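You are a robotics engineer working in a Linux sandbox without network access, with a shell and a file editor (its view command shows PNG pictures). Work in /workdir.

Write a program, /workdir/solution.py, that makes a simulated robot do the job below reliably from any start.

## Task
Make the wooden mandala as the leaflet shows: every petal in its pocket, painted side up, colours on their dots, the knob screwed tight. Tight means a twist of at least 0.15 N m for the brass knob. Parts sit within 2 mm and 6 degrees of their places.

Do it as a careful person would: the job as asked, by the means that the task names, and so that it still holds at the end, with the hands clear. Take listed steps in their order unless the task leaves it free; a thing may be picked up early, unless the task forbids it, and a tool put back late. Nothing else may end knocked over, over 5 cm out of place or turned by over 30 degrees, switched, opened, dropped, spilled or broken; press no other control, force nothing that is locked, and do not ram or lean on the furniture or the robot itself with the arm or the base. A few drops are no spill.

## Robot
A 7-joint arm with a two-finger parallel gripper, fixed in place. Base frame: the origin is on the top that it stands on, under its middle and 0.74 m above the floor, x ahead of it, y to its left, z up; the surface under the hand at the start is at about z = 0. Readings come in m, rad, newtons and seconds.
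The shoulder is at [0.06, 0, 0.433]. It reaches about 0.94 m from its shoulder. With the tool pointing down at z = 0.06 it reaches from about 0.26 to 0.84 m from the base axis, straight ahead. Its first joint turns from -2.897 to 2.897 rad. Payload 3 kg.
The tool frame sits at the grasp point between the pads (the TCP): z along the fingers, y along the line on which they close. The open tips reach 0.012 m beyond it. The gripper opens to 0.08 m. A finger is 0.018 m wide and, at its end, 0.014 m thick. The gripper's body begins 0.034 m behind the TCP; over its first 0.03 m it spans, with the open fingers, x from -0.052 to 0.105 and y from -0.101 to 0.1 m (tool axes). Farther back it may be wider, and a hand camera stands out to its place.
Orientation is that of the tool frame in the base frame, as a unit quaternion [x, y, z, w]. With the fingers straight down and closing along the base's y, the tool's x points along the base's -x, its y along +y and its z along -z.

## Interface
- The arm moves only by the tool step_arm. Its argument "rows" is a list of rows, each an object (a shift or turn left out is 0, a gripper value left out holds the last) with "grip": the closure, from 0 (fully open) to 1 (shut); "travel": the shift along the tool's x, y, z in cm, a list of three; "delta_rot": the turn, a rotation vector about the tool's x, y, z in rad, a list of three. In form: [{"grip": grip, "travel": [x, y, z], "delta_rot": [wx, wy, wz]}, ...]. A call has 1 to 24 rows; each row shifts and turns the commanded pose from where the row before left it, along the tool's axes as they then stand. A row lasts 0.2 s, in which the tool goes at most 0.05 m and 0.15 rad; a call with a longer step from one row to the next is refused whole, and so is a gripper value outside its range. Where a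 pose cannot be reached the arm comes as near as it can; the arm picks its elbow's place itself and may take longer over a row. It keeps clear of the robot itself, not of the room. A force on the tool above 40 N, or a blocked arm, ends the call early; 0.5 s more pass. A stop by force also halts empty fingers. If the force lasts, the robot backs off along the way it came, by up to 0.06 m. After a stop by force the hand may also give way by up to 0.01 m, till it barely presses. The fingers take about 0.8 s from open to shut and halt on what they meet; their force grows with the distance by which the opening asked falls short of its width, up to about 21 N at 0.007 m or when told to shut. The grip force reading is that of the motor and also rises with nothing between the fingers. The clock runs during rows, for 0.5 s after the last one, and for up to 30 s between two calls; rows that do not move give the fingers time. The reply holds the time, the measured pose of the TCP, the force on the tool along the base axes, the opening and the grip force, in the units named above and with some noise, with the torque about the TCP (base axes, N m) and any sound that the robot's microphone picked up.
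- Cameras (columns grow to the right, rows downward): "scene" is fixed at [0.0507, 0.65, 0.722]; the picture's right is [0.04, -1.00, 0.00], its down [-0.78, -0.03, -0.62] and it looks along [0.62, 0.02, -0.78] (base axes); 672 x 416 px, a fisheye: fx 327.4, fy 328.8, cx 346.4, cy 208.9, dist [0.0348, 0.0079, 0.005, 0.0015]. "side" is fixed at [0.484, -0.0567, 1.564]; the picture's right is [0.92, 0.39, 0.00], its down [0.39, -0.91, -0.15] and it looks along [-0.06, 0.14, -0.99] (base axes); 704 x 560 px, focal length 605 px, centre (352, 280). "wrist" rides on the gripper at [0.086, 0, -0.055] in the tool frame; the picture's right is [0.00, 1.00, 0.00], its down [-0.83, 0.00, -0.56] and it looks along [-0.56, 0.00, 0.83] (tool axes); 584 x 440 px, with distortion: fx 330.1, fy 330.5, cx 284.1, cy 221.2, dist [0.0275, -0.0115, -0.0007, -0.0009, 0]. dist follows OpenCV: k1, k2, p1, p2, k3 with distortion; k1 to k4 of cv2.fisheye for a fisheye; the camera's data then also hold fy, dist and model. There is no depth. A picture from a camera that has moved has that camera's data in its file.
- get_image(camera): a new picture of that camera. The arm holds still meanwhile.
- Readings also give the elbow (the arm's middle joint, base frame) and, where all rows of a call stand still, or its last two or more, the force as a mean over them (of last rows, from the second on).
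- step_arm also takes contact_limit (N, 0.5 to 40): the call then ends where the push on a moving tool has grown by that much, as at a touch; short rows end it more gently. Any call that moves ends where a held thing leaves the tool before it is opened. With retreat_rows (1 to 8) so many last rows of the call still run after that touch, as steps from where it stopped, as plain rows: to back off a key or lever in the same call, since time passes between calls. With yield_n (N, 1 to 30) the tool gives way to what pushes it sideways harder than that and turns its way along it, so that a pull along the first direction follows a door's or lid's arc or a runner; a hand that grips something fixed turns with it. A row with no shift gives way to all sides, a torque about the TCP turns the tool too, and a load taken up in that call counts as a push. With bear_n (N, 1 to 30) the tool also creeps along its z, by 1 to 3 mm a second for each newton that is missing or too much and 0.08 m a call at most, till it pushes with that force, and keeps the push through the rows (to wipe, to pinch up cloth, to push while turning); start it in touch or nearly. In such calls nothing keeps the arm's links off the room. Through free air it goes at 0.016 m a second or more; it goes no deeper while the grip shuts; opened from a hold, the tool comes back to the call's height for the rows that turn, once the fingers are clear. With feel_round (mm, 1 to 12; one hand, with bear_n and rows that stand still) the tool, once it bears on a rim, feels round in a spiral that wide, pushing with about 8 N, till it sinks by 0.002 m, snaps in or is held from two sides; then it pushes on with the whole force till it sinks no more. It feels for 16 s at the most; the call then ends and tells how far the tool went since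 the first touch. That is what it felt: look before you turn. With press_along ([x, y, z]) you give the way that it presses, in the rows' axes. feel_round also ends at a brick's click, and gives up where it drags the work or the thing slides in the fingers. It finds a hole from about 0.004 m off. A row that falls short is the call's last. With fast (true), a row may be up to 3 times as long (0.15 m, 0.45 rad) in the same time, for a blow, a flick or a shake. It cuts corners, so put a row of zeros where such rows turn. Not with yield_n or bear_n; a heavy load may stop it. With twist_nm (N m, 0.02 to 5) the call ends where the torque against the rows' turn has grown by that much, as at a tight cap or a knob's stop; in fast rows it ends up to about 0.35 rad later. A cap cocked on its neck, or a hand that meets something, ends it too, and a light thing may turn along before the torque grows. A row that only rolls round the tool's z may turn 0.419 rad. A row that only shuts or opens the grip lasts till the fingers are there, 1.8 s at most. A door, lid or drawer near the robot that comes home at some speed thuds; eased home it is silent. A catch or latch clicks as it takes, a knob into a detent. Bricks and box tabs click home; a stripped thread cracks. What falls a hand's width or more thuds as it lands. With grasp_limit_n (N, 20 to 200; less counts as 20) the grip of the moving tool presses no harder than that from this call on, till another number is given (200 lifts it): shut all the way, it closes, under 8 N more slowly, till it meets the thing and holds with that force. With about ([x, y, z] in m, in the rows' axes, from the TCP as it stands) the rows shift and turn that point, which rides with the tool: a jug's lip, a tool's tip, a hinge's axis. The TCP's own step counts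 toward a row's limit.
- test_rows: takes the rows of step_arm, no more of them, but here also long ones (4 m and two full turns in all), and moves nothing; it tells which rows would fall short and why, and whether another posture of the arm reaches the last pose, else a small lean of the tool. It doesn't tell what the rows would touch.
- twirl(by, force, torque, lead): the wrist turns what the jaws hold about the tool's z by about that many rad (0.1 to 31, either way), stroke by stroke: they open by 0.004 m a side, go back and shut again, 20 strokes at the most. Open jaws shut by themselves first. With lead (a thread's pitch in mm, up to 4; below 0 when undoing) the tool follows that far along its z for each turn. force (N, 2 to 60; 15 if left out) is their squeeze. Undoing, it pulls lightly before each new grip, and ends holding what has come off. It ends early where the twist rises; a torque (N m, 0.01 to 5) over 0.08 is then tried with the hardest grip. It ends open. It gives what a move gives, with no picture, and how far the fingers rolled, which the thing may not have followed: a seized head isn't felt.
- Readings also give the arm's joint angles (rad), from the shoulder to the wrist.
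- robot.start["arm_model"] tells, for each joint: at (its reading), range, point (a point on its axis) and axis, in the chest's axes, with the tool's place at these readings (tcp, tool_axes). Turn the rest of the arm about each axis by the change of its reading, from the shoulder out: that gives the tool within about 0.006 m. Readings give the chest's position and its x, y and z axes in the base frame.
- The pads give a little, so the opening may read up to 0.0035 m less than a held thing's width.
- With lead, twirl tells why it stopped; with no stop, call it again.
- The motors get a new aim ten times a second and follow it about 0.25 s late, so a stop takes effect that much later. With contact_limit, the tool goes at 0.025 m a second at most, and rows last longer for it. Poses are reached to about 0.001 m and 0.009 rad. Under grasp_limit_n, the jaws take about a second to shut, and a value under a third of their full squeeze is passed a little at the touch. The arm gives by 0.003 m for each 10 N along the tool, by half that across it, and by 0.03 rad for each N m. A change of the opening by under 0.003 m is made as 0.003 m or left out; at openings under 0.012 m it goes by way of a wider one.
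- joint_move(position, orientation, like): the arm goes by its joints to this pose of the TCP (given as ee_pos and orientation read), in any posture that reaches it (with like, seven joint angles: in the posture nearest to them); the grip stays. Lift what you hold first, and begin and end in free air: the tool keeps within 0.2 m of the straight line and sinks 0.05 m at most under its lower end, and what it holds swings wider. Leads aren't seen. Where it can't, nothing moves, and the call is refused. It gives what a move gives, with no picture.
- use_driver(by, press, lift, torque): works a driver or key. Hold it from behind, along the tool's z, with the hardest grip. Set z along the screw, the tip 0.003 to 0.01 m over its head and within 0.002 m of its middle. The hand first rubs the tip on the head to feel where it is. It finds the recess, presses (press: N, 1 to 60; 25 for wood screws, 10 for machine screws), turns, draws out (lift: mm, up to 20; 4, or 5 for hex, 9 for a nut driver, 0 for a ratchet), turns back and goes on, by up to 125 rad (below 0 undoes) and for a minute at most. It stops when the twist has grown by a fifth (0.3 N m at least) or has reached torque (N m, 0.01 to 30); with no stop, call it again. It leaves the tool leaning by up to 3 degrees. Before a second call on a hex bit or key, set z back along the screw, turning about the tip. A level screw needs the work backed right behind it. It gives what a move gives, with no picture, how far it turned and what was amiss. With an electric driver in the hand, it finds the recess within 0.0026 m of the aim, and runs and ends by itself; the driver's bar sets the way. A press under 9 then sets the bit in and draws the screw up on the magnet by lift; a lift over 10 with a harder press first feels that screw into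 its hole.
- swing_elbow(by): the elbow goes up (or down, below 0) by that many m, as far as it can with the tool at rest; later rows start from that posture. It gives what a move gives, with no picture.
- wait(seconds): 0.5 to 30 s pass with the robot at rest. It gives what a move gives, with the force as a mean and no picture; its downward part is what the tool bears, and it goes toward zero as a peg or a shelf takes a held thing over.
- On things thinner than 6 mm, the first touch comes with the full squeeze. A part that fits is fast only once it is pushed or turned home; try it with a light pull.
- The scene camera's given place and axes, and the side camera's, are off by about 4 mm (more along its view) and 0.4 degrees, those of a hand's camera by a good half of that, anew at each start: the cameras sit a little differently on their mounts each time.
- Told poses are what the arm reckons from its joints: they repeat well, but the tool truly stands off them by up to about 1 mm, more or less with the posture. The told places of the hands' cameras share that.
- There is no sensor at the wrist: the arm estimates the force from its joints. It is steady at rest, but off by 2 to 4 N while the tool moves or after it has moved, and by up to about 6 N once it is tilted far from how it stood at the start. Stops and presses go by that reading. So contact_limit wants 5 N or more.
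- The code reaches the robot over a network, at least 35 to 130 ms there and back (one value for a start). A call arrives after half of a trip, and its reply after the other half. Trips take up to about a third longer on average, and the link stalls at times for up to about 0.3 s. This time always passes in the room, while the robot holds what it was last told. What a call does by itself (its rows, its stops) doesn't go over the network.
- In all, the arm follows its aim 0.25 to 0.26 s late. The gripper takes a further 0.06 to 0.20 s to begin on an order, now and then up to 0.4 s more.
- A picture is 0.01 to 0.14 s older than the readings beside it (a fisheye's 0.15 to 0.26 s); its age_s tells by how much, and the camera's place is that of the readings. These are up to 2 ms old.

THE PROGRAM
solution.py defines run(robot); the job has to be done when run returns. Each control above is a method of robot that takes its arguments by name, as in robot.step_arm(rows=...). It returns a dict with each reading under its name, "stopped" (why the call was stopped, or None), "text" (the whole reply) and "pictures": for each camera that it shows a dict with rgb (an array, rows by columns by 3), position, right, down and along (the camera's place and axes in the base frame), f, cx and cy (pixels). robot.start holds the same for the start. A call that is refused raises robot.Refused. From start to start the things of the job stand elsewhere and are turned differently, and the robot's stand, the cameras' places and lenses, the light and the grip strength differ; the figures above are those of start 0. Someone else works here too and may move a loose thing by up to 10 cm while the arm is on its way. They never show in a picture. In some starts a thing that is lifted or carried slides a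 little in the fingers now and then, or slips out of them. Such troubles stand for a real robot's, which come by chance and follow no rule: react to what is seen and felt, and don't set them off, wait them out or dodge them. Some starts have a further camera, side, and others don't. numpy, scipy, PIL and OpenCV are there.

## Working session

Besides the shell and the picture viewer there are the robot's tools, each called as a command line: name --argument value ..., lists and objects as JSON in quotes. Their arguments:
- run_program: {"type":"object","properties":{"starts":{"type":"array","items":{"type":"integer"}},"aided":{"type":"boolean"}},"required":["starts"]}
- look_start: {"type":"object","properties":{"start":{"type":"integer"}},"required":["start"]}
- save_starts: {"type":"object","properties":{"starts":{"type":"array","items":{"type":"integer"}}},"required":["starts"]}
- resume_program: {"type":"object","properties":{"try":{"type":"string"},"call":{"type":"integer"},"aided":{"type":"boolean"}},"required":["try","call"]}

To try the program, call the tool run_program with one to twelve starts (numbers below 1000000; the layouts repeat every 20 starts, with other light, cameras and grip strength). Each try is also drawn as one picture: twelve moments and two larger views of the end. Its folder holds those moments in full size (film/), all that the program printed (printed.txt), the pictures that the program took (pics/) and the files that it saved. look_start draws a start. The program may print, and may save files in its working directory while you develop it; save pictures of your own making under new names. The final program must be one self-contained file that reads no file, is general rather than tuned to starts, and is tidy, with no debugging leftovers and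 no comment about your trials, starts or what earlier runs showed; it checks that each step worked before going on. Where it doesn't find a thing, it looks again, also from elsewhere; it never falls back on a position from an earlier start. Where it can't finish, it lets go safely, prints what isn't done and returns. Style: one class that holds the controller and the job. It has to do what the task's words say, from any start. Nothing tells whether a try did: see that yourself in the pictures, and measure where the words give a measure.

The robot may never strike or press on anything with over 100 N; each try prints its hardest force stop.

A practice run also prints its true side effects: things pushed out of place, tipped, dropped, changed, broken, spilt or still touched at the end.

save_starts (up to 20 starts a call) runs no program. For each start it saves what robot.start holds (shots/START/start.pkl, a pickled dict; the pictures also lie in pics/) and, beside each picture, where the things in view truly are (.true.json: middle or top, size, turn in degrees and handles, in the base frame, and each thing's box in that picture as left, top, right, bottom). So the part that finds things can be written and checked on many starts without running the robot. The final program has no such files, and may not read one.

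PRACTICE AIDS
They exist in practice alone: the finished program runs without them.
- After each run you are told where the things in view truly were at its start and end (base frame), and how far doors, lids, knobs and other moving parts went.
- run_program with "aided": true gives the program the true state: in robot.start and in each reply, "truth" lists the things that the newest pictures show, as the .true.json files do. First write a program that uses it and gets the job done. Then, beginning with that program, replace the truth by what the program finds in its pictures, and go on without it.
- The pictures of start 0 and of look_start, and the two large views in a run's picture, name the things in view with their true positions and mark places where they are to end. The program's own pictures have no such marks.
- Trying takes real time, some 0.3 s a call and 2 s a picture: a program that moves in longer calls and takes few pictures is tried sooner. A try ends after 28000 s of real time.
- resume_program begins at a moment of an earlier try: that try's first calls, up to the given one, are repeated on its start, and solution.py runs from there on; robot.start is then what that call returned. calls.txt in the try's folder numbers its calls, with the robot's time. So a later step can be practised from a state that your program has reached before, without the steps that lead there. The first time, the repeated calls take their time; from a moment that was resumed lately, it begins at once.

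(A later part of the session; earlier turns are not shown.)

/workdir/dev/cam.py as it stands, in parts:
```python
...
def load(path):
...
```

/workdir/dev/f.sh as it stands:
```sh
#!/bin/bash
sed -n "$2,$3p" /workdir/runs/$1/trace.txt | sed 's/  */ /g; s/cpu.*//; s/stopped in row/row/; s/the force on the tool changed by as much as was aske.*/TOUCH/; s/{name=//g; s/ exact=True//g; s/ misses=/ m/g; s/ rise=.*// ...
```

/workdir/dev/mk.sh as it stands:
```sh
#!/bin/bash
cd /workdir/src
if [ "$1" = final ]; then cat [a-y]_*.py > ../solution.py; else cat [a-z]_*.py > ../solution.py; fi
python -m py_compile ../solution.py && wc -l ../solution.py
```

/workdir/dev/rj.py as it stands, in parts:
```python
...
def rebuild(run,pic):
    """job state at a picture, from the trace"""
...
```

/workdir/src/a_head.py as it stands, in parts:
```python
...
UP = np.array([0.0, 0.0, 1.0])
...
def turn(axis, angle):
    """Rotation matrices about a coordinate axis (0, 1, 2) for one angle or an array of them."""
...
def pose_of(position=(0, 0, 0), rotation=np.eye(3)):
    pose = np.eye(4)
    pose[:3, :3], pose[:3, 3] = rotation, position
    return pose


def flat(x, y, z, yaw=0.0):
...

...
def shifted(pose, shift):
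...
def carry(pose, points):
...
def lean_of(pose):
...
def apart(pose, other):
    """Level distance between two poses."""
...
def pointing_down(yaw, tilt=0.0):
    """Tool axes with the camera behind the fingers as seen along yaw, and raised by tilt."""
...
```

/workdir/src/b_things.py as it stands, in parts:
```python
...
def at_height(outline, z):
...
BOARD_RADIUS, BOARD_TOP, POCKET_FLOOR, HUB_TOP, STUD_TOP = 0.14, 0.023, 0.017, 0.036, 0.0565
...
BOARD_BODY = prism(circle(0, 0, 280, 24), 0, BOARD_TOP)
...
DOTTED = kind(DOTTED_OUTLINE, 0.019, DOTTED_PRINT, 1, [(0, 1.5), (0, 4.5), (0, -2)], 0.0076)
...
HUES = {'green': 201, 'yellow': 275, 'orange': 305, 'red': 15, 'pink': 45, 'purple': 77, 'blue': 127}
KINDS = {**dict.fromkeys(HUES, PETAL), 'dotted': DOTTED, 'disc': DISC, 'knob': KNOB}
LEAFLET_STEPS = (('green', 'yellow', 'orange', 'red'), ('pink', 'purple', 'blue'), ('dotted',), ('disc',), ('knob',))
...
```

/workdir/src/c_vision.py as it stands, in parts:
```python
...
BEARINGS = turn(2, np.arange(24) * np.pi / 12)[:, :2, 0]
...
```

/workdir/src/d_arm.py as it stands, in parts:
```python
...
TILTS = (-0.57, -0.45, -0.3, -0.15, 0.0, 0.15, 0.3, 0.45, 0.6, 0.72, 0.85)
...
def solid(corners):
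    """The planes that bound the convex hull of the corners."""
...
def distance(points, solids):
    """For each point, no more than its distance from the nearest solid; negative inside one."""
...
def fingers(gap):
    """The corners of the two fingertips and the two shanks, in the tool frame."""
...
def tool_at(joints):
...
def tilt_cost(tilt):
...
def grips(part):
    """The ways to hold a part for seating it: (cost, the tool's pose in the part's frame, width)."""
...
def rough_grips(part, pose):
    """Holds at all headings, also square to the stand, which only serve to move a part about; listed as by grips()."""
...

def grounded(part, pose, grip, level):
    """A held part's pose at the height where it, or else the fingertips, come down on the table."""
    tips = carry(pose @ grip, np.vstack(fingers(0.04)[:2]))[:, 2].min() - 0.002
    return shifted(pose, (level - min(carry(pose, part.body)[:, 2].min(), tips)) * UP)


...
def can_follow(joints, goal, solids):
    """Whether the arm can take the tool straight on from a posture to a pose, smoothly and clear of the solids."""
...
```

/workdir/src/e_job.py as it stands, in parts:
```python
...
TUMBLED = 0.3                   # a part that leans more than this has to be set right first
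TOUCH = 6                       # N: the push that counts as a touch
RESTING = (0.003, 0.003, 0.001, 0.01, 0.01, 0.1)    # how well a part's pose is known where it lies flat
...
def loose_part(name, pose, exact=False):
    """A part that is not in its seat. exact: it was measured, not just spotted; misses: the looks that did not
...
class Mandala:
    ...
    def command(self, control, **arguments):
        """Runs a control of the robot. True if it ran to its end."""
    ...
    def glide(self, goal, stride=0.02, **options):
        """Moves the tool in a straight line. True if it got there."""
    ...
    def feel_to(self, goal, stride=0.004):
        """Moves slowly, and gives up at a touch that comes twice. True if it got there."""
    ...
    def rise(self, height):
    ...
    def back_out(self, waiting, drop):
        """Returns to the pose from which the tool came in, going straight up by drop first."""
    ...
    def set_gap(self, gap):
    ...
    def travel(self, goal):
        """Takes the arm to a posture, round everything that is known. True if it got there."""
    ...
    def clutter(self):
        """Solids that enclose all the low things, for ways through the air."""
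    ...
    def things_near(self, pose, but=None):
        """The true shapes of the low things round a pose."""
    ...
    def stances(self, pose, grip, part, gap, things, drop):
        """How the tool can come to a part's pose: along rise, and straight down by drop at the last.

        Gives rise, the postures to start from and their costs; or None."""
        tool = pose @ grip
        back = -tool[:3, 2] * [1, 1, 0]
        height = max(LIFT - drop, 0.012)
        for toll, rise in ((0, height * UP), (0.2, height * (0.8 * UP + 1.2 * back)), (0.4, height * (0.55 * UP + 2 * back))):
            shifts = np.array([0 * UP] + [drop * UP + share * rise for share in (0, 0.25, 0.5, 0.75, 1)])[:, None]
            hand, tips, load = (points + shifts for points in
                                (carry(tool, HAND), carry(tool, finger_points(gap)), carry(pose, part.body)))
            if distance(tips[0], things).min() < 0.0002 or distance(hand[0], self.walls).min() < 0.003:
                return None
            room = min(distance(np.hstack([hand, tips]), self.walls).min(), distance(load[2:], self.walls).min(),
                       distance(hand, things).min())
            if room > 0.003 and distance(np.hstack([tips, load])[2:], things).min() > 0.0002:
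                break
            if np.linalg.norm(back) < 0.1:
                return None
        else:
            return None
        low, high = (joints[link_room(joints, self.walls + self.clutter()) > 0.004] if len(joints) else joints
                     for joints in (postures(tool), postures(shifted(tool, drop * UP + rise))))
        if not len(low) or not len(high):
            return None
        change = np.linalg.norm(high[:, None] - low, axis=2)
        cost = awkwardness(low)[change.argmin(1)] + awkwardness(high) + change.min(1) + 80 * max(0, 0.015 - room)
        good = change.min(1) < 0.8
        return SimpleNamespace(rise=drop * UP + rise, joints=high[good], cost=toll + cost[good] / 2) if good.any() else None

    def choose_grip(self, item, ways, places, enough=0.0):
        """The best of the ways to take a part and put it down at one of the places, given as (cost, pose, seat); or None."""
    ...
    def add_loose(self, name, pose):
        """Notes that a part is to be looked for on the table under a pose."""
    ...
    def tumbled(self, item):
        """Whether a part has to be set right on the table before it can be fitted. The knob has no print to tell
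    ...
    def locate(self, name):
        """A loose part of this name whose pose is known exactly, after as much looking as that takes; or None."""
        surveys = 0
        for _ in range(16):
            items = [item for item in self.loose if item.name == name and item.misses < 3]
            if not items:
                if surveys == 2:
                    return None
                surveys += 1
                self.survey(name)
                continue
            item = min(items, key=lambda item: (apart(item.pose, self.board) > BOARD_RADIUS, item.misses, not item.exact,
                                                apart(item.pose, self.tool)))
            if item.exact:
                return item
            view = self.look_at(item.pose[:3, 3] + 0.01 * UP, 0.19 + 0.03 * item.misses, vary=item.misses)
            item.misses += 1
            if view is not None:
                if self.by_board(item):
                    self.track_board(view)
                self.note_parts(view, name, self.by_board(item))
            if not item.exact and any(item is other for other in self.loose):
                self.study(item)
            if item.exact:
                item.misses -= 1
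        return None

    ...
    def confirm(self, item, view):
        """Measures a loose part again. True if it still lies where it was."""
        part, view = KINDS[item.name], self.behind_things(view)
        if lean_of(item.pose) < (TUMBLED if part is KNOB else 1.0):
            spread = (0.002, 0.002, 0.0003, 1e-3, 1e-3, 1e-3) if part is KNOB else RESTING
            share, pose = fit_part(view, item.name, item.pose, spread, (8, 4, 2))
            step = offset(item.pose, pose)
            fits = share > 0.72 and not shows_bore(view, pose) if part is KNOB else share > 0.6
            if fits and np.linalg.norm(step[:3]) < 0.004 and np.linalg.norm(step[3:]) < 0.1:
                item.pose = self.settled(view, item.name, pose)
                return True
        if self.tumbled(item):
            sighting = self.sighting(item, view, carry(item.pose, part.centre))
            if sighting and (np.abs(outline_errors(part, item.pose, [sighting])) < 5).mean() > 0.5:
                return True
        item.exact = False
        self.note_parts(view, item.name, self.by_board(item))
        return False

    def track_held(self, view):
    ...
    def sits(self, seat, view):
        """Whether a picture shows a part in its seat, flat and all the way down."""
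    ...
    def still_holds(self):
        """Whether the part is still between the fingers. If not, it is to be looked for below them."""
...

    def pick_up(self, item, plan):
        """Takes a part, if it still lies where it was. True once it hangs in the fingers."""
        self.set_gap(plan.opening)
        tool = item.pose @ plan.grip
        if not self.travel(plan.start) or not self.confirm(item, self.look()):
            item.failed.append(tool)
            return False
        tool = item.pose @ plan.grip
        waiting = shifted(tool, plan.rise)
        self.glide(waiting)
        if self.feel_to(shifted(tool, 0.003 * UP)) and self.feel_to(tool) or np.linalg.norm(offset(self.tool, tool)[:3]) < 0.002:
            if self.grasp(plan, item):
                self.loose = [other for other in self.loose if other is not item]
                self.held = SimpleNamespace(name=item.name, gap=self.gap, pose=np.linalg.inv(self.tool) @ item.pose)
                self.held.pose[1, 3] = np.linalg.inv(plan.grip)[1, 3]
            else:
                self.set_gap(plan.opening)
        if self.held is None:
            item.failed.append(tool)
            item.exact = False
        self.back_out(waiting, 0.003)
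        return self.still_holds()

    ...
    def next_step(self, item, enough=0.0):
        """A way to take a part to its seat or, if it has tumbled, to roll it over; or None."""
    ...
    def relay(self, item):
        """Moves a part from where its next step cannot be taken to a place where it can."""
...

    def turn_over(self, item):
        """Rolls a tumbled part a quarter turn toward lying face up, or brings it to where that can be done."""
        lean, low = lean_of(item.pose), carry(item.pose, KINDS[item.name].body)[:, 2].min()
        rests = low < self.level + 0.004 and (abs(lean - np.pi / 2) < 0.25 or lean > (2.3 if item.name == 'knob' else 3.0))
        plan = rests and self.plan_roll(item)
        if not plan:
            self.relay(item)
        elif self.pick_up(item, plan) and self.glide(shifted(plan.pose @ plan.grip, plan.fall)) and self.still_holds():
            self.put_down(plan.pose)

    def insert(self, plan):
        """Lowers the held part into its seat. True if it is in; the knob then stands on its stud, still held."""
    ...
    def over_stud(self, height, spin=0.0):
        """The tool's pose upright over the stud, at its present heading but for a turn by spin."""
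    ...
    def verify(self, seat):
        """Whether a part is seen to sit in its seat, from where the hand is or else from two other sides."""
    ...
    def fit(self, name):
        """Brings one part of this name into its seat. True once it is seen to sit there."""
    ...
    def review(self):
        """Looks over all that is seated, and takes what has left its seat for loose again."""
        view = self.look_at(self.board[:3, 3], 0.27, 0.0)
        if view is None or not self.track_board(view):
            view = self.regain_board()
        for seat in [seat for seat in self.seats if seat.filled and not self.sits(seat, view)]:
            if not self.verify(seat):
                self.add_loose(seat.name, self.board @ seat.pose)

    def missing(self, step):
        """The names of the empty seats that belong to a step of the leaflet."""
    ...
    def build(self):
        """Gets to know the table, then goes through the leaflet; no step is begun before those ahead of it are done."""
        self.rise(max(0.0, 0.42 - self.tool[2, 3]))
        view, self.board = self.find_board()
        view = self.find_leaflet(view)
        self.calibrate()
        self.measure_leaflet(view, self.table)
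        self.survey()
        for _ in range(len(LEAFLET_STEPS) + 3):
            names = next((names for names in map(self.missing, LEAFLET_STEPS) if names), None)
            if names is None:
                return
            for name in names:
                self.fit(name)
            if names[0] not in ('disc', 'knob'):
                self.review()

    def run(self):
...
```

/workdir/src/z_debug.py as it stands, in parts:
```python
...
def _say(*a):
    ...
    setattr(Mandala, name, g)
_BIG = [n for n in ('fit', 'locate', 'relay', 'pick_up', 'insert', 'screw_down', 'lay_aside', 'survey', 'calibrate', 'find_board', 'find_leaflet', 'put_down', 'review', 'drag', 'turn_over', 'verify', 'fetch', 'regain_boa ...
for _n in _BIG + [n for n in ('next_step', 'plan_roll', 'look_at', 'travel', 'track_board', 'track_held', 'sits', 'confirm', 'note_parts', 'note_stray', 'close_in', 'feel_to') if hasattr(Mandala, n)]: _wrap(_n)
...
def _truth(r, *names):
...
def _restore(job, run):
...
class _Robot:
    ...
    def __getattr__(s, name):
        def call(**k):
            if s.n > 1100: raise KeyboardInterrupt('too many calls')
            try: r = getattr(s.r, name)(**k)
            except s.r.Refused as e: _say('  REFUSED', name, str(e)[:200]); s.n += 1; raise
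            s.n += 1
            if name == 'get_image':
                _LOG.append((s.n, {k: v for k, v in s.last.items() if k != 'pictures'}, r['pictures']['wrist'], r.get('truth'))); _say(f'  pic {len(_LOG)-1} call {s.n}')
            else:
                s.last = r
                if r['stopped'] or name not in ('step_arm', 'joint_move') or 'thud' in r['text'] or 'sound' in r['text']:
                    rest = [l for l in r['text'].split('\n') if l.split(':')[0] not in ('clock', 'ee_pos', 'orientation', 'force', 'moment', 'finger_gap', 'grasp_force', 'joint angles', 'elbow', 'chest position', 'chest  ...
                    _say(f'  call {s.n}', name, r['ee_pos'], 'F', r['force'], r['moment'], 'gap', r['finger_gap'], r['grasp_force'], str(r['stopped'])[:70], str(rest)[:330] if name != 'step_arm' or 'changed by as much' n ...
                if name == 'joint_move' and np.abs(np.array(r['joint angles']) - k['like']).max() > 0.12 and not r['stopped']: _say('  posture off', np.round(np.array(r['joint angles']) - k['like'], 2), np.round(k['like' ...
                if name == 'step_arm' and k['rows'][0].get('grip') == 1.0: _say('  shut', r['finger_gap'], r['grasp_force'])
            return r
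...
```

```bash
cd /workdir; g(){ W=230 dev/f.sh 040_start$1 $2 $3 | grep "DROP\|< locate\|> pick_up\|shut\|held thing\|< verify\|< fit\|confirm.*False" | sed 's/> pick_up.*{cost/> pick_up {cost/; s/dotted pose=//; s/opening.*//; s/< locate =/L/; s/> pick_up {cost=/P /; s/grip=//; s/width=/w/; s/< verify = True/V/; s/< fit = True//; s/\.[0-9]\b//g' | cut -c1-70 | tr '\n' ' ' | sed 's/  */ /g; s/ V /\n/g'; echo; }; echo 501; g 501 353 1940 | cut -c1-1500; echo 502; g 502 509 2683 | cut -c1-1100 ; echo 517; g 517 431 2060 | cut -c1-1100
```

```text
501
 DROP dotted r 0.106 [([-23, 100, 43], 0)] L <212 193 0 y80 l0> m0} P 4.086 <1 0 22 y180 l131> w0.023 shut 0.0223 19 shut 0 15 DROP dotted r 0.101 [([17, 106, 34], 90), ([-23, 101, 43], 0)] L <310 75 42 y91 l109> m1} P 4.434 <-0 1 9 y133 l71> w0.05596 - confirm <274 71 29 y150 l0> m1} view = False L <309 74 34 y87 l90> m0} P 4.328 <-0 3 9 y58 l89> w0.05347 shut 0.0533 20 L <431 352 0 y140 l0> m0} P 2.103 <1 0 19 y-0 l180> w0.023 shut 0.0226 19
L <125 -283 0 y-6 l0> m0} P 2.339 <1 0 19 y180 l180> w0.023 shut 0.0226 20
L <323 235 11 y-47 l90> m0} P 4.524 <-0 6 9 y-89 l118> w0.05326 shut 0.0533 19 L <316 227 0 y-54 l0> m0} P 2.292 <1 0 19 y180 l180> w0.023 shut 0.0226 20
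L <118 339 0 y127 l0> m0} P 2.347 <1 0 19 y180 l180> w0.023 shut 0.0226 20
L <440 -362 0 y-97 l0> m0} P 2.084 <1 0 19 y180 l180> w0.023 shut 0.0226 20
L <408 -440 0 y167 l0> m0} P 2.323 <1 0 19 y-0 l180> w0.023 shut 0.0226 19
L <273 77 19 y152 l5> m0} L None < fit = False < verify = False L purple pose=<277 68 33 y102 l169> m2} P 6.272 <-1 1 -2 y89 l10> w0.06163 shut 0.0605 20 L None < fit = False L None < fit = False L purple pose=<301 249 28 y77 l90> m0} P 2.339 <-3 0 8 y113 l90> w0.01623 - confirm purple pose=<301 249 0 y0 l0> exact=False m0} view = False L purple pose=<284 251 27 y92 l90> m0} P 2.042 <-3 -0 8 y60 l90> w0.01604 - confirm purple pose=<296 252 0 y0 l0> exact=False m0} view = False L purple pose=<288 253 31 y94 l104> m0} P 13.85 <-7 5 12 y-172 l114> w0.04627 - confirm purple pose=<296 249 0 y0 l0> exact=False m0} view = False L purple pose=<283 240 16 y-122 l180> m0} P 3.103 <0 0 -1 y90 l45> w0.0604 shut 0.0605 19 L purple pose=<274 236 20 y-91 l90> m0} P 2.529 <-3 -0 8 y-2 l90> w0.01637 shut 0.0156 19 L purple pose=<327 356 20 y-91 l90> m0} P 2.561 <-0 -0 8 y-93 l139> w0.06083 shut 0.061 19 L purple pose=<335 355 16 y-87 l180> m0} P 2.686 <0 0 -1 y90 l32> w0.0604 shut 0.0605 19 L purple pose=<336 356 20 y-84 l90> m0} P 2.389 <-3 0 8 y3 l90> w0.0162 shut 0.0156 20 L purple pose=<351 -324 20 y141 l90> m0} P 2.849 <-0 0 8 y-87 l118> w0.06079 shut 0.0607 19 L purple pose=<355 -320 0 y142 l0> m0} P 1.146 <-7 0 19 y-0 l180> w0.0412 shut 0.041 20
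L <247 181 11 y-88 l90> m0} P 2.907 <-3 -3 9 y176 l90> w0.01902 shut 0.0187 19 L <271 329 11 y46 l90> m0} P 2.594 <-3 3 9 y-177 l90> w0.01928 shut 0.0187 20 L <364 237 11 y-178 l90> m0} P 2.847 <-0 5 9 y91 l139> w0.05336 shut 0.0535 19 L <364 249 0 y-179 l0> m0} P 2.209 <1 0 19 y180 l180> w0.023 shut 0.0226 19

502
 DROP dotted r 0.042 [([26, -56, 32], 112)] L <382 -257 31 y109 l97> m0} P 5.439 <-0 7 8 y-91 l82> w0.05365 - confirm <407 -244 0 y0 l0> exact=False m0} view = False L <383 -257 32 y107 l101> m0} P 3.997 <-0 6 8 y89 l78> w0.05331 - confirm <374 -249 0 y0 l0> exact=False m0} view = False L <385 -257 34 y-70 l109> m0} P 4.686 <0 -6 8 y13 l87> w0.05661 - confirm <402 -247 0 y0 l0> exact=False m0} view = False L <320 -185 35 y143 l32> m0} P 1.859 <-3 0 9 y4 l139> w0.02331 - confirm <320 -185 35 y143 l32> exact=False m0} view = False L <160 -129 0 y-51 l0> m0} P 3.621 <1 0 22 y180 l138> w0.023 shut 0.0223 23 L <101 -219 0 y133 l0> m0} P 3.073 <1 0 21 y-0 l162> w0.023 shut 0.0223 23
L <384 -257 32 y105 l103> m1} P 3.966 <-0 6 7 y-137 l76> w0.05637 - confirm <404 -242 0 y0 l0> exact=False m1} view = False L <606 -255 0 y-64 l0> m0} P 1.959 <1 0 19 y-0 l180> w0.023 shut 0.0223 23 shut 0 16 DROP dotted r 0.052 [([-19, -44, 30], 27), ([26, -56, 32], 111)] L <354 -245 22 y-124 l27> m0} P 3.526 <-3 2 14 y15 l152> w0.03044 L <354 -245 22 y-124 l27> m0} P 3.596 <-3 2 14 y-164 l152> w0.03042 L <353 -245 21 y-125 l26> m0} P 5.666 <-10 3 16 y13 l138> w0.02889 L <353 -245 22 y-124 l27> m0} P 5.578 <-3 2 14 y15 l152> w0.03041 L <353 -245 23 y-124 l27> m0} P 5.942 <-3 2 14 y-165 l153> w0.03041 L <353 -245 21 y-125 l26> m0} P 6.236 <-4 3 17 y170 l149> w0.02884 shut 0.0227 23 L <646 -255 0 y-32 l0> m0} P 2.007 <1 0 19 y180 l180> w0.023 shut 0.0223 23
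L <383 -258 35 y-69 l104> m2} P 4.278 <0 -4 8 y-117 l75> w0.05607 - confirm <377 -249 0 y0 l0> exact=False m2} view = False L <385 -256 35 y103 l112> m2} P 5.172 <-1 7 5 y76 l43> w0.0564 - confirm <387 -254 0 y0 l0> exact=False m2} view = False L <385 -257 35 y-72 l110> m2} P 4.238 <0 -4 7 y112 l69> w0.05415 - confirm <404 -244 0 y0 l0> exact=False m2} view = False L <384 -255 36 y-72 l114> m2} P 4.687 <0 -3 7 y-72 l57> w0.05254 - confirm <379 -249 0 y0 l0> exact=False m2} view = False L <385 -255 37 y-103 l159> m2} L <2 -439 0 y-86 l0> m0} P 2.034 <1 0 19 y180 l180> w0.023 shut 0.0223 23
L <715 18 0 y-4 l0> m0} P 2.095 <1 0 19 y180 l180> w0.023 shut 0.0223 22 L <607 -255 0 y-63 l0> m0} P 2.081 <1 0 19 y180 l180> w0.023 shut 0.0223 22 call 822 joint_move [0.5861, -0.2545, 0.0725] F [1, -0, 1] [0.19, 0.0 L <586 -260 11 y-61 l90> m0} P 2.555 <-0 6 9 y-87 l122> w0.05339 shut 0.0533 23 L <578 -264 0 y-58 l0> m0} P 2.083 <1 0 19 y-0 l180> w0.023 shut 0.0223 22 L <608 -256 0 y-62 l0> m0} P 2.127 <1 0 19 y-0 l180> w0.023 shut 0.0223 23
L <383 -259 32 y109 l97> m1} P 3.446 <-0 4 8 y-90 l82> w0.05344 - confirm <407 -247 0 y0 l0> exact=False m1} view = False L <845 -282 0 y-127 l0> m0} P 4.037 <-0 0 17 y92 l145> w0.05339 shut 0.0536 22 L <686 -255 0 y142 l0> m0} P 2.058 <1 0 19 y-0 l180> w0.023 shut 0.0223 23
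L <385 -258 35 y102 l107> m2} P 3 <0 5 7 y89 l72> w0.05332 shut 0.0533 22 L <644 -262 11 y-30 l90> m0} P 2.479 <-0 -6 9 y-92 l139> w0.0534 shut 0.0533 22 L <651 -249 0 y-29 l0> m0} P 2.112 <1 0 19 y180 l180> w0.023 shut 0.0223 23
L <847 -154 0 y-16 l0> m0} P 3.284 <1 0 21 y-0 l162> w0.023 shut 0.0223 22

517
 DROP dotted r 0.061 [([55, -18, 31], 22)] L <392 -108 22 y-17 l22> m0} P 4.239 <0 1 13 y92 l157> w0.05549 shut 0.0545 44 call 262 joint_move [0.385, 0.1616, 0.0748] F [1, -1, 0] [0.13, 0, 0. L <543 139 -0 y-102 l0> m0} P 2.113 <1 0 19 y-0 l180> w0.023 shut 0.0224 43
L <121 -165 -0 y38 l0> m0} P 4.185 <-0 0 17 y92 l145> w0.05337 shut 0.0535 35 L <259 -427 -0 y-116 l0> m0} P 2.555 <1 0 22 y180 l154> w0.023 shut 0.0221 44 shut 0 32 DROP dotted r 0.087 [([26, -22, 33], 180)] L <154 -288 -0 y38 l0> m0} P 2.46 <1 0 19 y180 l180> w0.023 shut 0.0221 44
L <285 172 -0 y91 l0> m0} P 2.49 <1 0 19 y180 l180> w0.023 shut 0.0221 43
L <363 -122 37 y-166 l114> m1} P 3.475 <-2 2 8 y172 l66> w0.02675 - confirm <333 -124 -0 y0 l0> exact=False m1} view = False L <682 -42 -0 y36 l0> m0} P 2.425 <1 0 21 y180 l162> w0.023 shut 0.0224 44 L <523 20 -0 y-18 l0> m0} P 1.907 <1 0 19 y180 l180> w0.023 shut 0.0224 44 L <523 21 -0 y-19 l0> m0} P 1.955 <1 0 20 y180 l171> w0.023 shut 0.0221 44 L <522 21 -0 y-19 l0> m0} P 2.019 <1 0 19 y-0 l180> w0.023 shut 0.0224 44 L <523 22 -0 y-19 l0> m0} P 2.053 <1 0 19 y-0 l180> w0.023 shut 0.0224 43 L <210 -288 -0 y-70 l0> m0} P 2.336 <1 0 20 y-0 l171> w0.023 shut 0.0224 43 L <524 21 -0 y-19 l0> m0} P 2.152 <4 0 19 y-0 l180> w0.023 shut 0.0221 44 L <523 21 -0 y-19 l0> m0} P 2.169 <1 0 19 y-0 l180> w0.023 shut 0.0224 43
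L <412 323 -0 y86 l0> m0} P 2.234 <1 0 19 y180 l180> w0.023 shut 0.0224 44 L <211 -288 -0 y-121 l0> m0} P 2.308 <1 0 19 y180 l180> w0.023 shut 0.0224 43 L <210 -288 -0 y-71 l0> m0} P 2.224 <1 0 20 y180 l171> w0.023 shut 0.0221 43 L <209 -287 -0 y-70 l0> m0} P 2.263 <4 0 20 y180 l171> w0.023 shut 0.0221 43 L <523 21 -0 y-19 l0> m0} P 2.133 <4 0 19 y180 l180> w0.023 shut 0.0221 44 L <522 22 -0 y-19 l0> m0} P 2.254 <4 0 19 y180 l180> w0.023 shut 0.0221 44 L <210 -288 -0 y-71 l0> m0} P 2.296 <1 0 21 y180 l162> w0.023 shut 0.0224 43 L <210 -288 -0 y-70 l0> m0} P 2.383 <1 0 20 y180 l171> w0.023 shut 0.0224 44
L <358 -118 37 y22 l178> m1} P 6.707 <1 4 -3 y-107 l33> w0.05257 shut 0.0521 44 L <552 46 18 y21 l180> m0} P 3.193 <0 -0 1 y90 l45> w0.0532 shut 0.0531 43 L <554 42 11 y22 l90> m0} P 2.749 <-0 -5 9 y-91 l139> w0.05332 shut 0.0535 44 L <550 53 -0 y23 l0> m0} P 2.365 <4 0 19 y-0 l180> w0.023 shut 0.0221 44
L <-47 -392 -0 y43 l0> m0} P 2.787 <1 0 19 y180 l180> w0.023 shut 0.0224 44
```

```bash
cd /workdir; python - <<'EOF'
p='src/e_job.py'; s=open(p).read()
def rep(a,b):
    global s
    assert s.count(a)==1,(a,s.count(a)); s=s.replace(a,b)
rep("distance(load[2:], self.walls).min(),","distance(load[-1], self.walls).min(),")
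rep('''    def pick_up(self, item, plan):
        """Takes a part, if it still lies where it was. True once it hangs in the fingers."""''',
'''    def pick_up(self, item, plan, lift=True):
        """Takes a part, if it still lies where it was. True once the fingers have it."""''')
rep('''            item.exact = False
        self.back_out(waiting, 0.003)
        return self.still_holds()''','''            item.exact = False
        if lift or self.held is None:
            self.back_out(waiting, 0.003)
        return self.still_holds()''')
rep('''        item.misses += 1
        item.exact = False
        self.loose = [other for other in self.loose if other.exact or other is item or apart(other.pose, item.pose) > 0.08]
''','''        if apart(item.pose, self.board) > BOARD_RADIUS:
            self.drag(item)
        item.misses += 1
        item.exact = False
        self.loose = [other for other in self.loose if other.exact or other is item or apart(other.pose, item.pose) > 0.08]

    def drag(self, item):
        """Draws a part that cannot be gripped away from what hems it in, under the shut fingertips."""
        part, around_it = KINDS[item.name], self.walls + [solid(carry(self.board, BOARD_BODY))]
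        shifts = DRAG * at_height(BEARINGS, 0)
        room = distance(carry(item.pose, part.body) + shifts[:, None] + [[[[0, 0, 0]]], [[[0, 0, 0.07]]]], around_it).min((0, 2))
        for shift in shifts[np.argsort(-room)[:6]]:
            plan = self.choose_grip(item, presses(part, item.pose, shift), [(0, shifted(item.pose, shift), None)])
            if plan and can_follow(plan.start, tool_at(plan.end), self.walls + self.clutter()):
                break
        else:
            return
        tool = item.pose @ plan.grip
        self.set_gap(0.0)
        if self.travel(plan.start):
            if self.glide(shifted(tool, plan.rise)) and self.feel_to(shifted(tool, 0.003 * UP)):
                self.glide(shifted(tool, -0.008 * UP), 0.001, contact_limit=TOUCH)
                self.glide(shifted(self.aim, shift - 0.001 * UP), 0.004)
                item.pose, item.misses = flat(*plan.pose[:2, 3], self.level), 0
                self.back_out(shifted(tool, shift + plan.fall), 0.005)
            else:
                self.back_out(shifted(tool, plan.rise), 0.003)
''')
rep('''            if self.tumbled(item):
                self.turn_over(item)
            elif (plan := self.next_step(item)) is None:
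                self.relay(item)
            elif self.pick_up(item, plan):
                if self.insert(plan):''','''            on_stud = name == 'knob' and apart(item.pose, self.board) < 0.003 and lean_of(item.pose) < 0.15
            if self.tumbled(item) and not on_stud:
                self.turn_over(item)
            elif (plan := self.next_step(item)) is None:
                self.relay(item)
            elif self.pick_up(item, plan, lift=not on_stud):
                if on_stud or self.insert(plan):''')
rep('''        """Looks over all that is seated, and takes what has left its seat for loose again."""
''','''        """Looks over the seated petals that nothing lies on, and takes what has left its seat for loose again."""
''')
rep('''        for seat in [seat for seat in self.seats if seat.filled and not self.sits(seat, view)]:
            if not self.verify(seat):
                self.add_loose(seat.name, self.board @ seat.pose)
''','''        names = list(HUES) + ['dotted'] * len(self.missing(['disc']))
        strays = [item.pose for item in self.loose if self.missing([item.name])]
        for seat in self.seats:
            home = self.board @ seat.pose
            if seat.filled and seat.name in names and all(apart(stray, home) > 0.035 for stray in strays):
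                if not self.sits(seat, view) and not self.verify(seat):
                    self.add_loose(seat.name, home)
''')
rep('''        for _ in range(len(LEAFLET_STEPS) + 3):''','''        for _ in range(len(LEAFLET_STEPS) + SPARE_ROUNDS):''')
rep('''            if names[0] not in ('disc', 'knob'):
                self.review()
''','''            self.review()
''')
rep('''TOUCH = 6 ''','''DRAG = 0.04                     # how far a part that cannot be gripped is drawn over the table at a time
SPARE_ROUNDS = 7                # how often in all a step of the leaflet may be taken up again
TOUCH = 6 ''')
open(p,'w').write(s)
p='src/d_arm.py'; s=open(p).read()
rep('''def grounded(''','''def presses(part, pose, way):
    """The ways to set the shut fingertips on the end of a part that points along way; listed as by grips()."""
    body, middle = carry(pose, part.body), carry(pose, part.centre)
    spot = middle + 0.7 * (body[(body @ way).argmax()] - middle)
    spot[2] = body[:, 2].max()
    return [(tilt_cost(tilt), np.linalg.inv(pose) @ pose_of(spot, pointing_down(heading, tilt))
             @ pose_of((0.009 * np.sign(tilt), 0, -0.012)), 0.0) for heading in np.arange(24) * np.pi / 12 for tilt in TILTS[::2]]


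def grounded(''')
open(p,'w').write(s)
EOF
sed -i "s/'drag', 'turn_over'/'drag', 'turn_over'/; s/s.n > 1100/s.n > 1500/" src/z_debug.py
cd dev; export OMP_NUM_THREADS=1 OPENBLAS_NUM_THREADS=1; cat > x3.py <<'EOF'
from rj import *
j,view,t=rebuild('040_start515',107)
st=pickle.load(open('/workdir/runs/040_start515/state.pkl','rb')); j.table=st['table']; j.walls=st['walls']
class Got(Exception): pass
def tr(goal): raise Got(tool_at(goal))
j.travel=tr; j.set_gap=lambda g:None
rng=np.random.default_rng(0)
disc=loose_part('disc',flat(.519,-.225,0),True)
for dy in (0.02,0.01,0,-.01,-.02,-.03):
    pose=shifted(pose_of((.5562,-.1603,.019),turn(2,np.radians(104.1))@turn(0,np.pi)),j.table[:3,1]*-dy)
    item=loose_part('dotted',pose,True); j.loose=[item,disc]; things=j.things_near(pose,item)
    n=sum(j.stances(pose,g,DOTTED,w+.005,things,.003) is not None for c,g,w in rough_grips(DOTTED,pose))
    t0=time.time()
    try: j.drag(item); r=None
    except Got as e: r=(e.args[0][:3,3].round(3),round(np.pi-lean_of(e.args[0]),2))
    print(dy,'grips',n,'drag',r,round(time.time()-t0,1))
EOF
python x3.py; cd ..; for d in runs/03[349]_* runs/040_*; do awk '/^> review/{r=1} /^< review/{r=0} r&&/< verify = False/{print FILENAME}' $d/trace.txt; done
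```

```text
0.02 grips 81 drag (array([ 0.558, -0.195,  0.085]), np.float64(0.3)) 0.3
0.01 grips 40 drag (array([ 0.558, -0.237,  0.076]), np.float64(0.85)) 0.4
0 grips 4 drag (array([ 0.558, -0.227,  0.076]), np.float64(0.85)) 0.3
-0.01 grips 0 drag None 0.8
-0.02 grips 0 drag None 0.8
-0.03 grips 0 drag None 1.0
runs/040_start501/trace.txt
```

```bash
cd /workdir/dev; export OMP_NUM_THREADS=1 OPENBLAS_NUM_THREADS=1; cat > x4.py <<'EOF'
from rj import *
from collections import Counter
import sys
class Got(Exception): pass
def tr(goal): raise Got(tool_at(goal))
rng=np.random.default_rng(int(sys.argv[1])); C=Counter()
for run in sys.argv[2:]:
    j,view,t=rebuild(run,20)
    st=pickle.load(open(f'/workdir/runs/{run}/state.pkl','rb')); j.table=st['table']; j.walls=st['walls']
    j.travel=tr; j.set_gap=lambda g:None
    n=0
    while n<25:
        p=carry(j.table,np.array([rng.uniform(-.38,.36),rng.uniform(-.55,.55),0]))
        name=rng.choice(['dotted','red']); part=KINDS[name]
        pose=pose_of(p,turn(2,rng.uniform(0,6.3))@turn(0,rng.choice([0,np.pi/2,np.pi]))); pose=shifted(pose,-carry(pose,part.body)[:,2].min()*UP)
        body=carry(pose,part.body); d=distance(p+.08*UP,j.walls)
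        if distance(body,j.walls).min()<0 or d>.06 or d<0.0 or apart(pose,j.board)<.18: continue
        n+=1
        item=loose_part(name,pose,True); j.loose=[item]; things=j.things_near(pose,item)
        g=any(j.stances(pose,g,part,w+.005,things,.003) is not None for c,g,w in sorted(rough_grips(part,pose),key=lambda w:w[0]))
        r=None
        if not g:
            try: j.drag(item)
            except Got as e: r=True
        where='stand' if distance(p+.08*UP,j.stand)<=d+1e-6 else 'leaf' if distance(p+.08*UP,j.walls[len(j.stand):len(j.stand)+1])<=d+1e-6 else 'edge'
        C[where,'grip' if g else 'drag' if r else 'none']+=1
print(sorted(C.items()))
EOF
(timeout 550 python x4.py 1 040_start515 040_start502 040_start509 > o1.txt 2>&1 &  timeout 550 python x4.py 2 040_start503 040_start510 040_start501 > o2.txt 2>&1; wait); cat o1.txt o2.txt
```

```text
[(('edge', 'drag'), 3), (('edge', 'grip'), 18), (('edge', 'none'), 9), (('leaf', 'grip'), 15), (('leaf', 'none'), 2), (('stand', 'grip'), 25), (('stand', 'none'), 3)]
[(('edge', 'drag'), 1), (('edge', 'grip'), 25), (('edge', 'none'), 8), (('leaf', 'drag'), 2), (('leaf', 'grip'), 7), (('leaf', 'none'), 4), (('stand', 'drag'), 1), (('stand', 'grip'), 23), (('stand', 'none'), 4)]
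```

```bash
cd /workdir/dev; export OMP_NUM_THREADS=1 OPENBLAS_NUM_THREADS=1; sed -i 's/for tilt in TILTS\[::2\]\]/for tilt in (*TILTS[::2], 1.03)]/; s/spot = middle + 0.7 \*/spot = middle + 0.8 */' ../src/d_arm.py; python x3.py; (timeout 550 python x4.py 1 040_start515 040_start502 040_start509 > o1.txt 2>&1 &  timeout 550 python x4.py 2 040_start503 040_start510 040_start501 > o2.txt 2>&1; wait); cat o1.txt o2.txt
```

```text
0.02 grips 81 drag (array([ 0.565, -0.196,  0.085]), np.float64(0.3)) 1.8
0.01 grips 40 drag (array([ 0.558, -0.24 ,  0.076]), np.float64(0.85)) 0.7
0 grips 4 drag (array([ 0.558, -0.23 ,  0.076]), np.float64(0.85)) 0.5
-0.01 grips 0 drag (array([ 0.558, -0.203,  0.076]), np.float64(0.57)) 0.5
-0.02 grips 0 drag None 1.9
-0.03 grips 0 drag None 1.0
[(('edge', 'drag'), 6), (('edge', 'grip'), 18), (('edge', 'none'), 6), (('leaf', 'grip'), 15), (('leaf', 'none'), 2), (('stand', 'drag'), 1), (('stand', 'grip'), 25), (('stand', 'none'), 2)]
[(('edge', 'drag'), 2), (('edge', 'grip'), 25), (('edge', 'none'), 7), (('leaf', 'drag'), 2), (('leaf', 'grip'), 7), (('leaf', 'none'), 4), (('stand', 'drag'), 1), (('stand', 'grip'), 23), (('stand', 'none'), 4)]
```

```bash
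cd /workdir; cat > dev/EXP.py <<'EOF'
def experiment(job, r):
    global rough_grips
    _restore(job, '040_start515')
    job.loose = [i for i in job.loose if i.name in ('disc', 'knob') and i.exact]
    job.add_loose('dotted', flat(.557, -.16, 0))
    real, n = rough_grips, [0]
    def none_first(*a):
        n[0] += 1
        return [] if n[0] == 1 else real(*a)
    rough_grips = none_first
    print(job.fit('dotted'))
    print(job.fit('disc'))
    # let the knob fall on the stud
    ins, k = job.insert, [0]
    def insert(plan):
        k[0] += 1
        if k[0] > 1: return ins(plan)
        job.travel(plan.end); job.glide(job.over_stud(0.095))
        job.command('step_arm', rows=[{'grip': 0.45}] + [{'travel': [0, 0, 0]}] * 3); job.rise(0.02); job.command('step_arm', rows=[{'grip': 1.0}])
        _say('DROP', _truth(r, 'knob'))
        return False
    job.insert = insert
    print(job.fit('knob'))
    job.review()
    print(job.missing(KINDS))
EOF
dev/mk.sh; tail -3 runs/040_start515/calls.txt
```

```text
1946 ../solution.py
1054 1631.9 s joint_move
1055 1632.0 s get_image
1056 1633.5 s step_arm
```

resume_program --try "040_start515" --call 1055 --aided true

```text
start 515: the program crashed; ended at 2148 s after 252 calls; force stops 0; side effects: none; picture: runs/041_start515/film.png
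truly, at the start (base frame, m): red petal middle [0.327, 0.37, 0.008], turned 162.0 degrees; orange petal middle [0.391, -0.306, 0.008], turned 0.0 degrees; yellow petal middle [0.494, 0.342, 0.008], turned -90.0 degrees; green petal middle [0.403, -0.164, 0.008], turned 156.0 degrees; blue petal middle [0.417, 0.275, 0.008], turned 82.0 degrees; purple petal middle [0.345, -0.377, 0.008], turned -13.0 degrees; pink petal middle [0.22, 0.373, 0.008], turned -19.0 degrees; dotted petal middle [0.407, 0.514, 0.01], turned -175.0 degrees; dotted petal middle [0.313, -0.124, 0.01], turned 20.0 degrees; dotted petal middle [0.26, 0.521, 0.01], turned 98.0 degrees; dotted petal middle [0.126, -0.197, 0.01], turned -25.0 degrees; dotted petal middle [0.325, 0.456, 0.01], turned 3.0 degrees; dotted petal middle [0.6, -0.247, 0.01], turned -159.0 degrees; dotted petal middle [0.172, 0.489, 0.01], turned 127.0 degrees; scalloped disc middle [0.519, -0.225, 0.006], turned 94.0 degrees; brass knob middle [0.251, -0.163, 0.009], turned 6.0 degrees
truly, at the end (base frame, m): red petal middle [0.403, 0.07, 0.025], turned 0.0 degrees; orange petal middle [0.365, -0.009, 0.025], turned -52.0 degrees; yellow petal middle [0.28, -0.028, 0.025], turned -103.0 degrees; green petal middle [0.212, 0.025, 0.025], turned -154.0 degrees; blue petal middle [0.212, 0.112, 0.025], turned 154.0 degrees; purple petal middle [0.28, 0.167, 0.025], turned 103.0 degrees; pink petal middle [0.365, 0.148, 0.025], turned 51.0 degrees; dotted petal middle [0.313, 0.022, 0.027], turned -77.0 degrees; dotted petal middle [0.272, 0.108, 0.027], turned 129.0 degrees; dotted petal middle [0.272, 0.03, 0.027], turned -130.0 degrees; dotted petal middle [0.347, 0.09, 0.027], turned 26.0 degrees; dotted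 petal middle [0.313, 0.117, 0.027], turned 77.0 degrees; dotted petal middle [0.253, 0.069, 0.027], turned -180.0 degrees; dotted petal middle [0.346, 0.048, 0.027], turned -26.0 degrees; scalloped disc middle [0.302, 0.069, 0.042], turned -115.0 degrees; brass knob middle [0.302, 0.069, 0.057], turned 57.0 degrees
True
True
True
[]
Traceback (most recent call last):
  File "solution.py", line 1946, in run
    _pickle.dump(_LOG, open('log.pkl', 'wb')); _pickle.dump({k: [vars(i) for i in v] if k == 'loose' else v for k, v in vars(job).items() if k not in ('robot', 'reading', 'command')}, open('state.pkl', 'wb'))
                                               ~~~~~~~~~~~~^^^^^^^^^^^^^^^^^^^^^^^^^^^^^^^^^^^^^^^^^^^^^^^^^^^^^^^^^^^^^^^^^^^^^^^^^^^^^^^^^^^^^^^^^^^^^^^^^^^^^^^^^^^^^^^^^^^^^^^^^^^^^^^^^^^^^^^^^^^^^^^^^^^^^
AttributeError: Can't get local object 'experiment.<locals>.insert'
```

```bash
cd /workdir; W=200 dev/f.sh 041_start515 1 2000 | grep -v "note_parts\|^ body\|> study\|< study\|shut 0.02[67]\|next_step\|track_held\|close_in\|sits.*True\|confirm.*True\|verify" | sed 's/> pick_up.*{cost/> pick_up {cost/; s/opening.*//' | cut -c1-140 | head -70
```

```text
> fit dotted @1632.0
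 < locate = dotted pose=<560.8 -160.9 19.0 y88.4 l180.0> m0} 
 - plan_roll dotted pose=<560.8 -160.9 19.0 y88.4 l180.0> m0} = None 
 > relay dotted pose=<560.8 -160.9 19.0 y88.4 l180.0> m0} @1647.5
 > drag dotted pose=<560.8 -160.9 19.0 y88.4 l180.0> m0} @1647.5
 shut 0.0 18.0
 call 13 step_arm [0.5639, -0.1862, 0.0329] F [0.0, 0.8, -2.6] [-0.3, 0.25, 0.1] gap 0.0 18.0 row 8: TOUCH
 < drag = None 
 < locate = dotted pose=<555.9 -160.2 19.0 y105.1 l180.0> m1} 
 - plan_roll dotted pose=<555.9 -160.2 19.0 y105.1 l180.0> m1} = None 
 > relay dotted pose=<555.9 -160.2 19.0 y105.1 l180.0> m1} @1681.7
 > pick_up {cost=6.484 grip=<-11.8 -1.8 1.5 y-164.9 l32.7> width=0.02451 
 shut 0.0228 23.8
 < pick_up = True <-10.7 1.4 4.5 y162.3 l32.6> 
 > put_down <365.7 -251.5 21.0 y150.1 l180.0> @1698.5
 call 38 step_arm [0.3748, -0.2586, 0.0602] F [0.0, -0.2, -0.6] [-0.31, 0.27, -0.07] gap 0.0 15.7 row 4: the held thing left the tool; the c
 - feel_to <374.7 -258.6 21.2 y-44.8 l147.4> = False 
 call 40 step_arm [0.375, -0.259, 0.0335] F [-0.6, 1.1, 1.6] [-0.5, 0.07, 0.1] gap 0.0119 0.1 row 17: the force on the tool changed by as mu
 < put_down = True 
 < locate = dotted pose=<363.7 -248.4 19.0 y136.9 l180.0> m0} 
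 - plan_roll dotted pose=<363.7 -248.4 19.0 y136.9 l180.0> m0} = {cost=2.976 grip=<0.0 0.0 1.7 y-90.0 l45.8> width=0.0532 
 > pick_up {cost=2.976 grip=<0.0 0.0 1.7 y-90.0 l45.8> width=0.0532 
 shut 0.0534 23.1
 < pick_up = True <1.6 -0.0 -0.7 y89.9 l45.7> 
 > put_down <362.6 -249.6 17.3 y136.9 l105.5> @1733.7
 < put_down = True 
 < locate = dotted pose=<357.6 -253.9 11.1 y135.4 l90.0> m0} 
 - plan_roll dotted pose=<357.6 -253.9 11.1 y135.4 l90.0> m0} = {cost=2.797 grip=<-0.4 6.1 9.5 y93.0 l139.8> width=0.05342 
 > pick_up {cost=2.797 grip=<-0.4 6.1 9.5 y93.0 l139.8> width=0.05342 
 shut 0.0534 22.8
 call 79 step_arm [0.3645, -0.2463, 0.069] F [-0.3, -2.0, -1.9] [-0.37, 0.26, -0.31] gap 0.0282 0.1 row 3: the held thing left the tool; the
 < pick_up = False 
 < locate = dotted pose=<357.8 -251.5 11.1 y134.9 l90.0> m0} 
 - plan_roll dotted pose=<357.8 -251.5 11.1 y134.9 l90.0> m0} = {cost=2.786 grip=<-0.3 6.0 9.5 y92.3 l139.8> width=0.05338 
 > pick_up {cost=2.786 grip=<-0.3 6.0 9.5 y92.3 l139.8> width=0.05338 
 shut 0.0534 22.4
 < pick_up = True <1.4 0.1 11.7 y91.7 l139.8> 
 > put_down <367.9 -241.4 6.8 y132.6 l7.5> @1791.1
 < put_down = True 
 < locate = dotted pose=<363.5 -245.0 0.0 y133.3 l0.0> m0} 
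 > pick_up {cost=2.317 grip=<1.5 0.0 19.6 y180.0 l180.0> width=0.023 
 shut 0.0224 22.8
 < pick_up = True <1.2 0.0 19.0 y-179.9 l179.8> 
 > insert {cost=2.317 grip=<1.5 0.0 19.6 y180.0 l180.0> width=0.023 
 < insert = True 
< fit = True 
> fit disc @1832.5
 < locate = disc pose=<517.7 -226.0 0.0 y16.6 l0.0> m0} 
 > pick_up {cost=1.186 grip=<0.0 0.0 14.5 y-128.6 l180.0> width=0.05813 
 shut 0.0571 23.2
 < pick_up = True <0.4 -0.0 13.9 y-128.7 l179.9> 
 > insert {cost=1.186 grip=<0.0 0.0 14.5 y-128.6 l180.0> width=0.05813 
 < insert = True 
< fit = True 
> fit knob @1868.0
 < locate = knob pose=<250.8 -162.2 0.0 y0.1 l0.0> m0} 
 > pick_up {cost=1.429 grip=<0.0 0.0 13.8 y-0.0 l180.0> width=0.02824 
 < pick_up = True <-0.3 -0.0 13.5 y-0.2 l179.8> 
 shut 0.0 18.4
 DROP [('brass knob', [0.302, 0.07, 0.064], 71.0, 0)]
 - note_stray view view knob = None 
 posture off [-0.02 0. 0.05 -0.02 -0.13 -0. 0.16] [ 0.34 0.36 -0.24 2.67 -2.53 -0.14 -2.78]
 < locate = knob pose=<301.6 69.5 56.2 y5.1 l1.2> m0} 
 > pick_up {cost=1.355 grip=<-0.0 -0.0 13.8 y-45.0 l180.0> width=0.02824 
 < pick_up = True <0.1 -0.0 13.7 y-44.9 l179.9> 
 > screw_down knob pose=<0.0 0.0 48.0 y0.0 l0.0> filled=False} @1909.8
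 call 239 twirl [0.3021, 0.0694, 0.0687] F [0.4, 0.2, -0.7] [-0.13, 0.14, -0.2] gap 0.0418 0.0 None ['mean force: [0.3, 0.19, -0.68]', 'fing
 call 242 twirl [0.3021, 0.0694, 0.0644] F [0.9, -0.5, -0.8] [-0.05, 0.08, -0.13] gap 0.0428 0.1 the twist at the wrist rose to the torque a
 < screw_down = True 
< fit = True 
```

```bash
cd /workdir; python - <<'EOF'
import re
p='src/e_job.py'; s=open(p).read()
a=s.index("\n    def drag(self, item):"); b=s.index("\n    def turn_over(")
s=s[:a]+s[b:]
s=s.replace("""        if apart(item.pose, self.board) > BOARD_RADIUS:
            self.drag(item)
""","")
s=re.sub(r"DRAG = .*\n","",s)
open(p,'w').write(s)
p='src/d_arm.py'; s=open(p).read()
a=s.index("def presses("); b=s.index("def grounded(")
open(p,'w').write(s[:a]+s[b:])
EOF
diff -r dev/src_bak2 src | grep -v "^[0-9-]" | cut -c1-140; cp dev/EXP_board.py dev/EXP.py; dev/mk.sh
```

```text
diff -r dev/src_bak2/e_job.py src/e_job.py
> SPARE_ROUNDS = 7                # how often in all a step of the leaflet may be taken up again
<         self.seats = []             # places on the board: name, pose in the board's frame, filled
>         self.seats = []             # places on the board: name, pose in the board's frame, filled, grips that failed
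<             room = min(distance(np.hstack([hand, tips]), self.walls).min(), distance(load[2:], self.walls).min(),
>             room = min(distance(np.hstack([hand, tips]), self.walls).min(), distance(load[-1], self.walls).min(),
>                 extra += 0.5 * sum(np.allclose(grip, failed) for failed in seat.failed) if seat else 0
<         self.seats = [SimpleNamespace(name=name, pose=flat(0, 0, 0, k * np.pi / POCKETS) @ flat(radius, 0, z), filled=False)
<                       for name, k, radius, z in places]
>         self.seats = [SimpleNamespace(name=name, pose=flat(0, 0, 0, k * np.pi / POCKETS) @ flat(radius, 0, z),
>                                       filled=False, failed=[]) for name, k, radius, z in places]
<     def pick_up(self, item, plan):
<         """Takes a part, if it still lies where it was. True once it hangs in the fingers."""
>     def pick_up(self, item, plan, lift=True):
>         """Takes a part, if it still lies where it was. True once the fingers have it."""
<         self.back_out(waiting, 0.003)
>         if lift or self.held is None:
>             self.back_out(waiting, 0.003)
<             end = self.stances(shifted(pose, 0.001 * UP), grip, KINDS[seat.name], self.gap + 0.007, self.things_near(pose),
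>             end = self.stances(shifted(pose, 0.001 * UP), grip, KINDS[seat.name], self.gap + 0.0045, self.things_near(pose),
<             if self.tumbled(item):
>             on_stud = name == 'knob' and apart(item.pose, self.board) < 0.003 and lean_of(item.pose) < 0.15
>             if self.tumbled(item) and not on_stud:
<             elif self.pick_up(item, plan) and self.insert(plan):
<                 if self.screw_down(plan.seat) if name == 'knob' else self.verify(plan.seat):
<                     return True
<                 self.add_loose(name, plan.pose)
>             elif self.pick_up(item, plan, lift=not on_stud):
>                 if on_stud or self.insert(plan):
>                     if self.screw_down(plan.seat) if name == 'knob' else self.verify(plan.seat):
>                         return True
>                     self.add_loose(name, plan.pose)
>                 elif self.still_holds():
>                     plan.seat.failed.append(plan.grip)
<         """Looks over all that is seated, and takes what has left its seat for loose again."""
>         """Looks over the seated petals that nothing lies on, and takes what has left its seat for loose again."""
<         for seat in [seat for seat in self.seats if seat.filled and not self.sits(seat, view)]:
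<             if not self.verify(seat):
<                 self.add_loose(seat.name, self.board @ seat.pose)
>         names = list(HUES) + ['dotted'] * len(self.missing(['disc']))
>         strays = [item.pose for item in self.loose if self.missing([item.name])]
>         for seat in self.seats:
>             home = self.board @ seat.pose
>             if seat.filled and seat.name in names and all(apart(stray, home) > 0.035 for stray in strays):
>                 if not self.sits(seat, view) and not self.verify(seat):
>                     self.add_loose(seat.name, home)
<         for _ in range(len(LEAFLET_STEPS) + 3):
>         for _ in range(len(LEAFLET_STEPS) + SPARE_ROUNDS):
<             if names[0] not in ('disc', 'knob'):
<                 self.review()
>             self.review()
diff -r dev/src_bak2/z_debug.py src/z_debug.py
<             if s.n > 1100: raise KeyboardInterrupt('too many calls')
>             if s.n > 1500: raise KeyboardInterrupt('too many calls')
1912 ../solution.py
```

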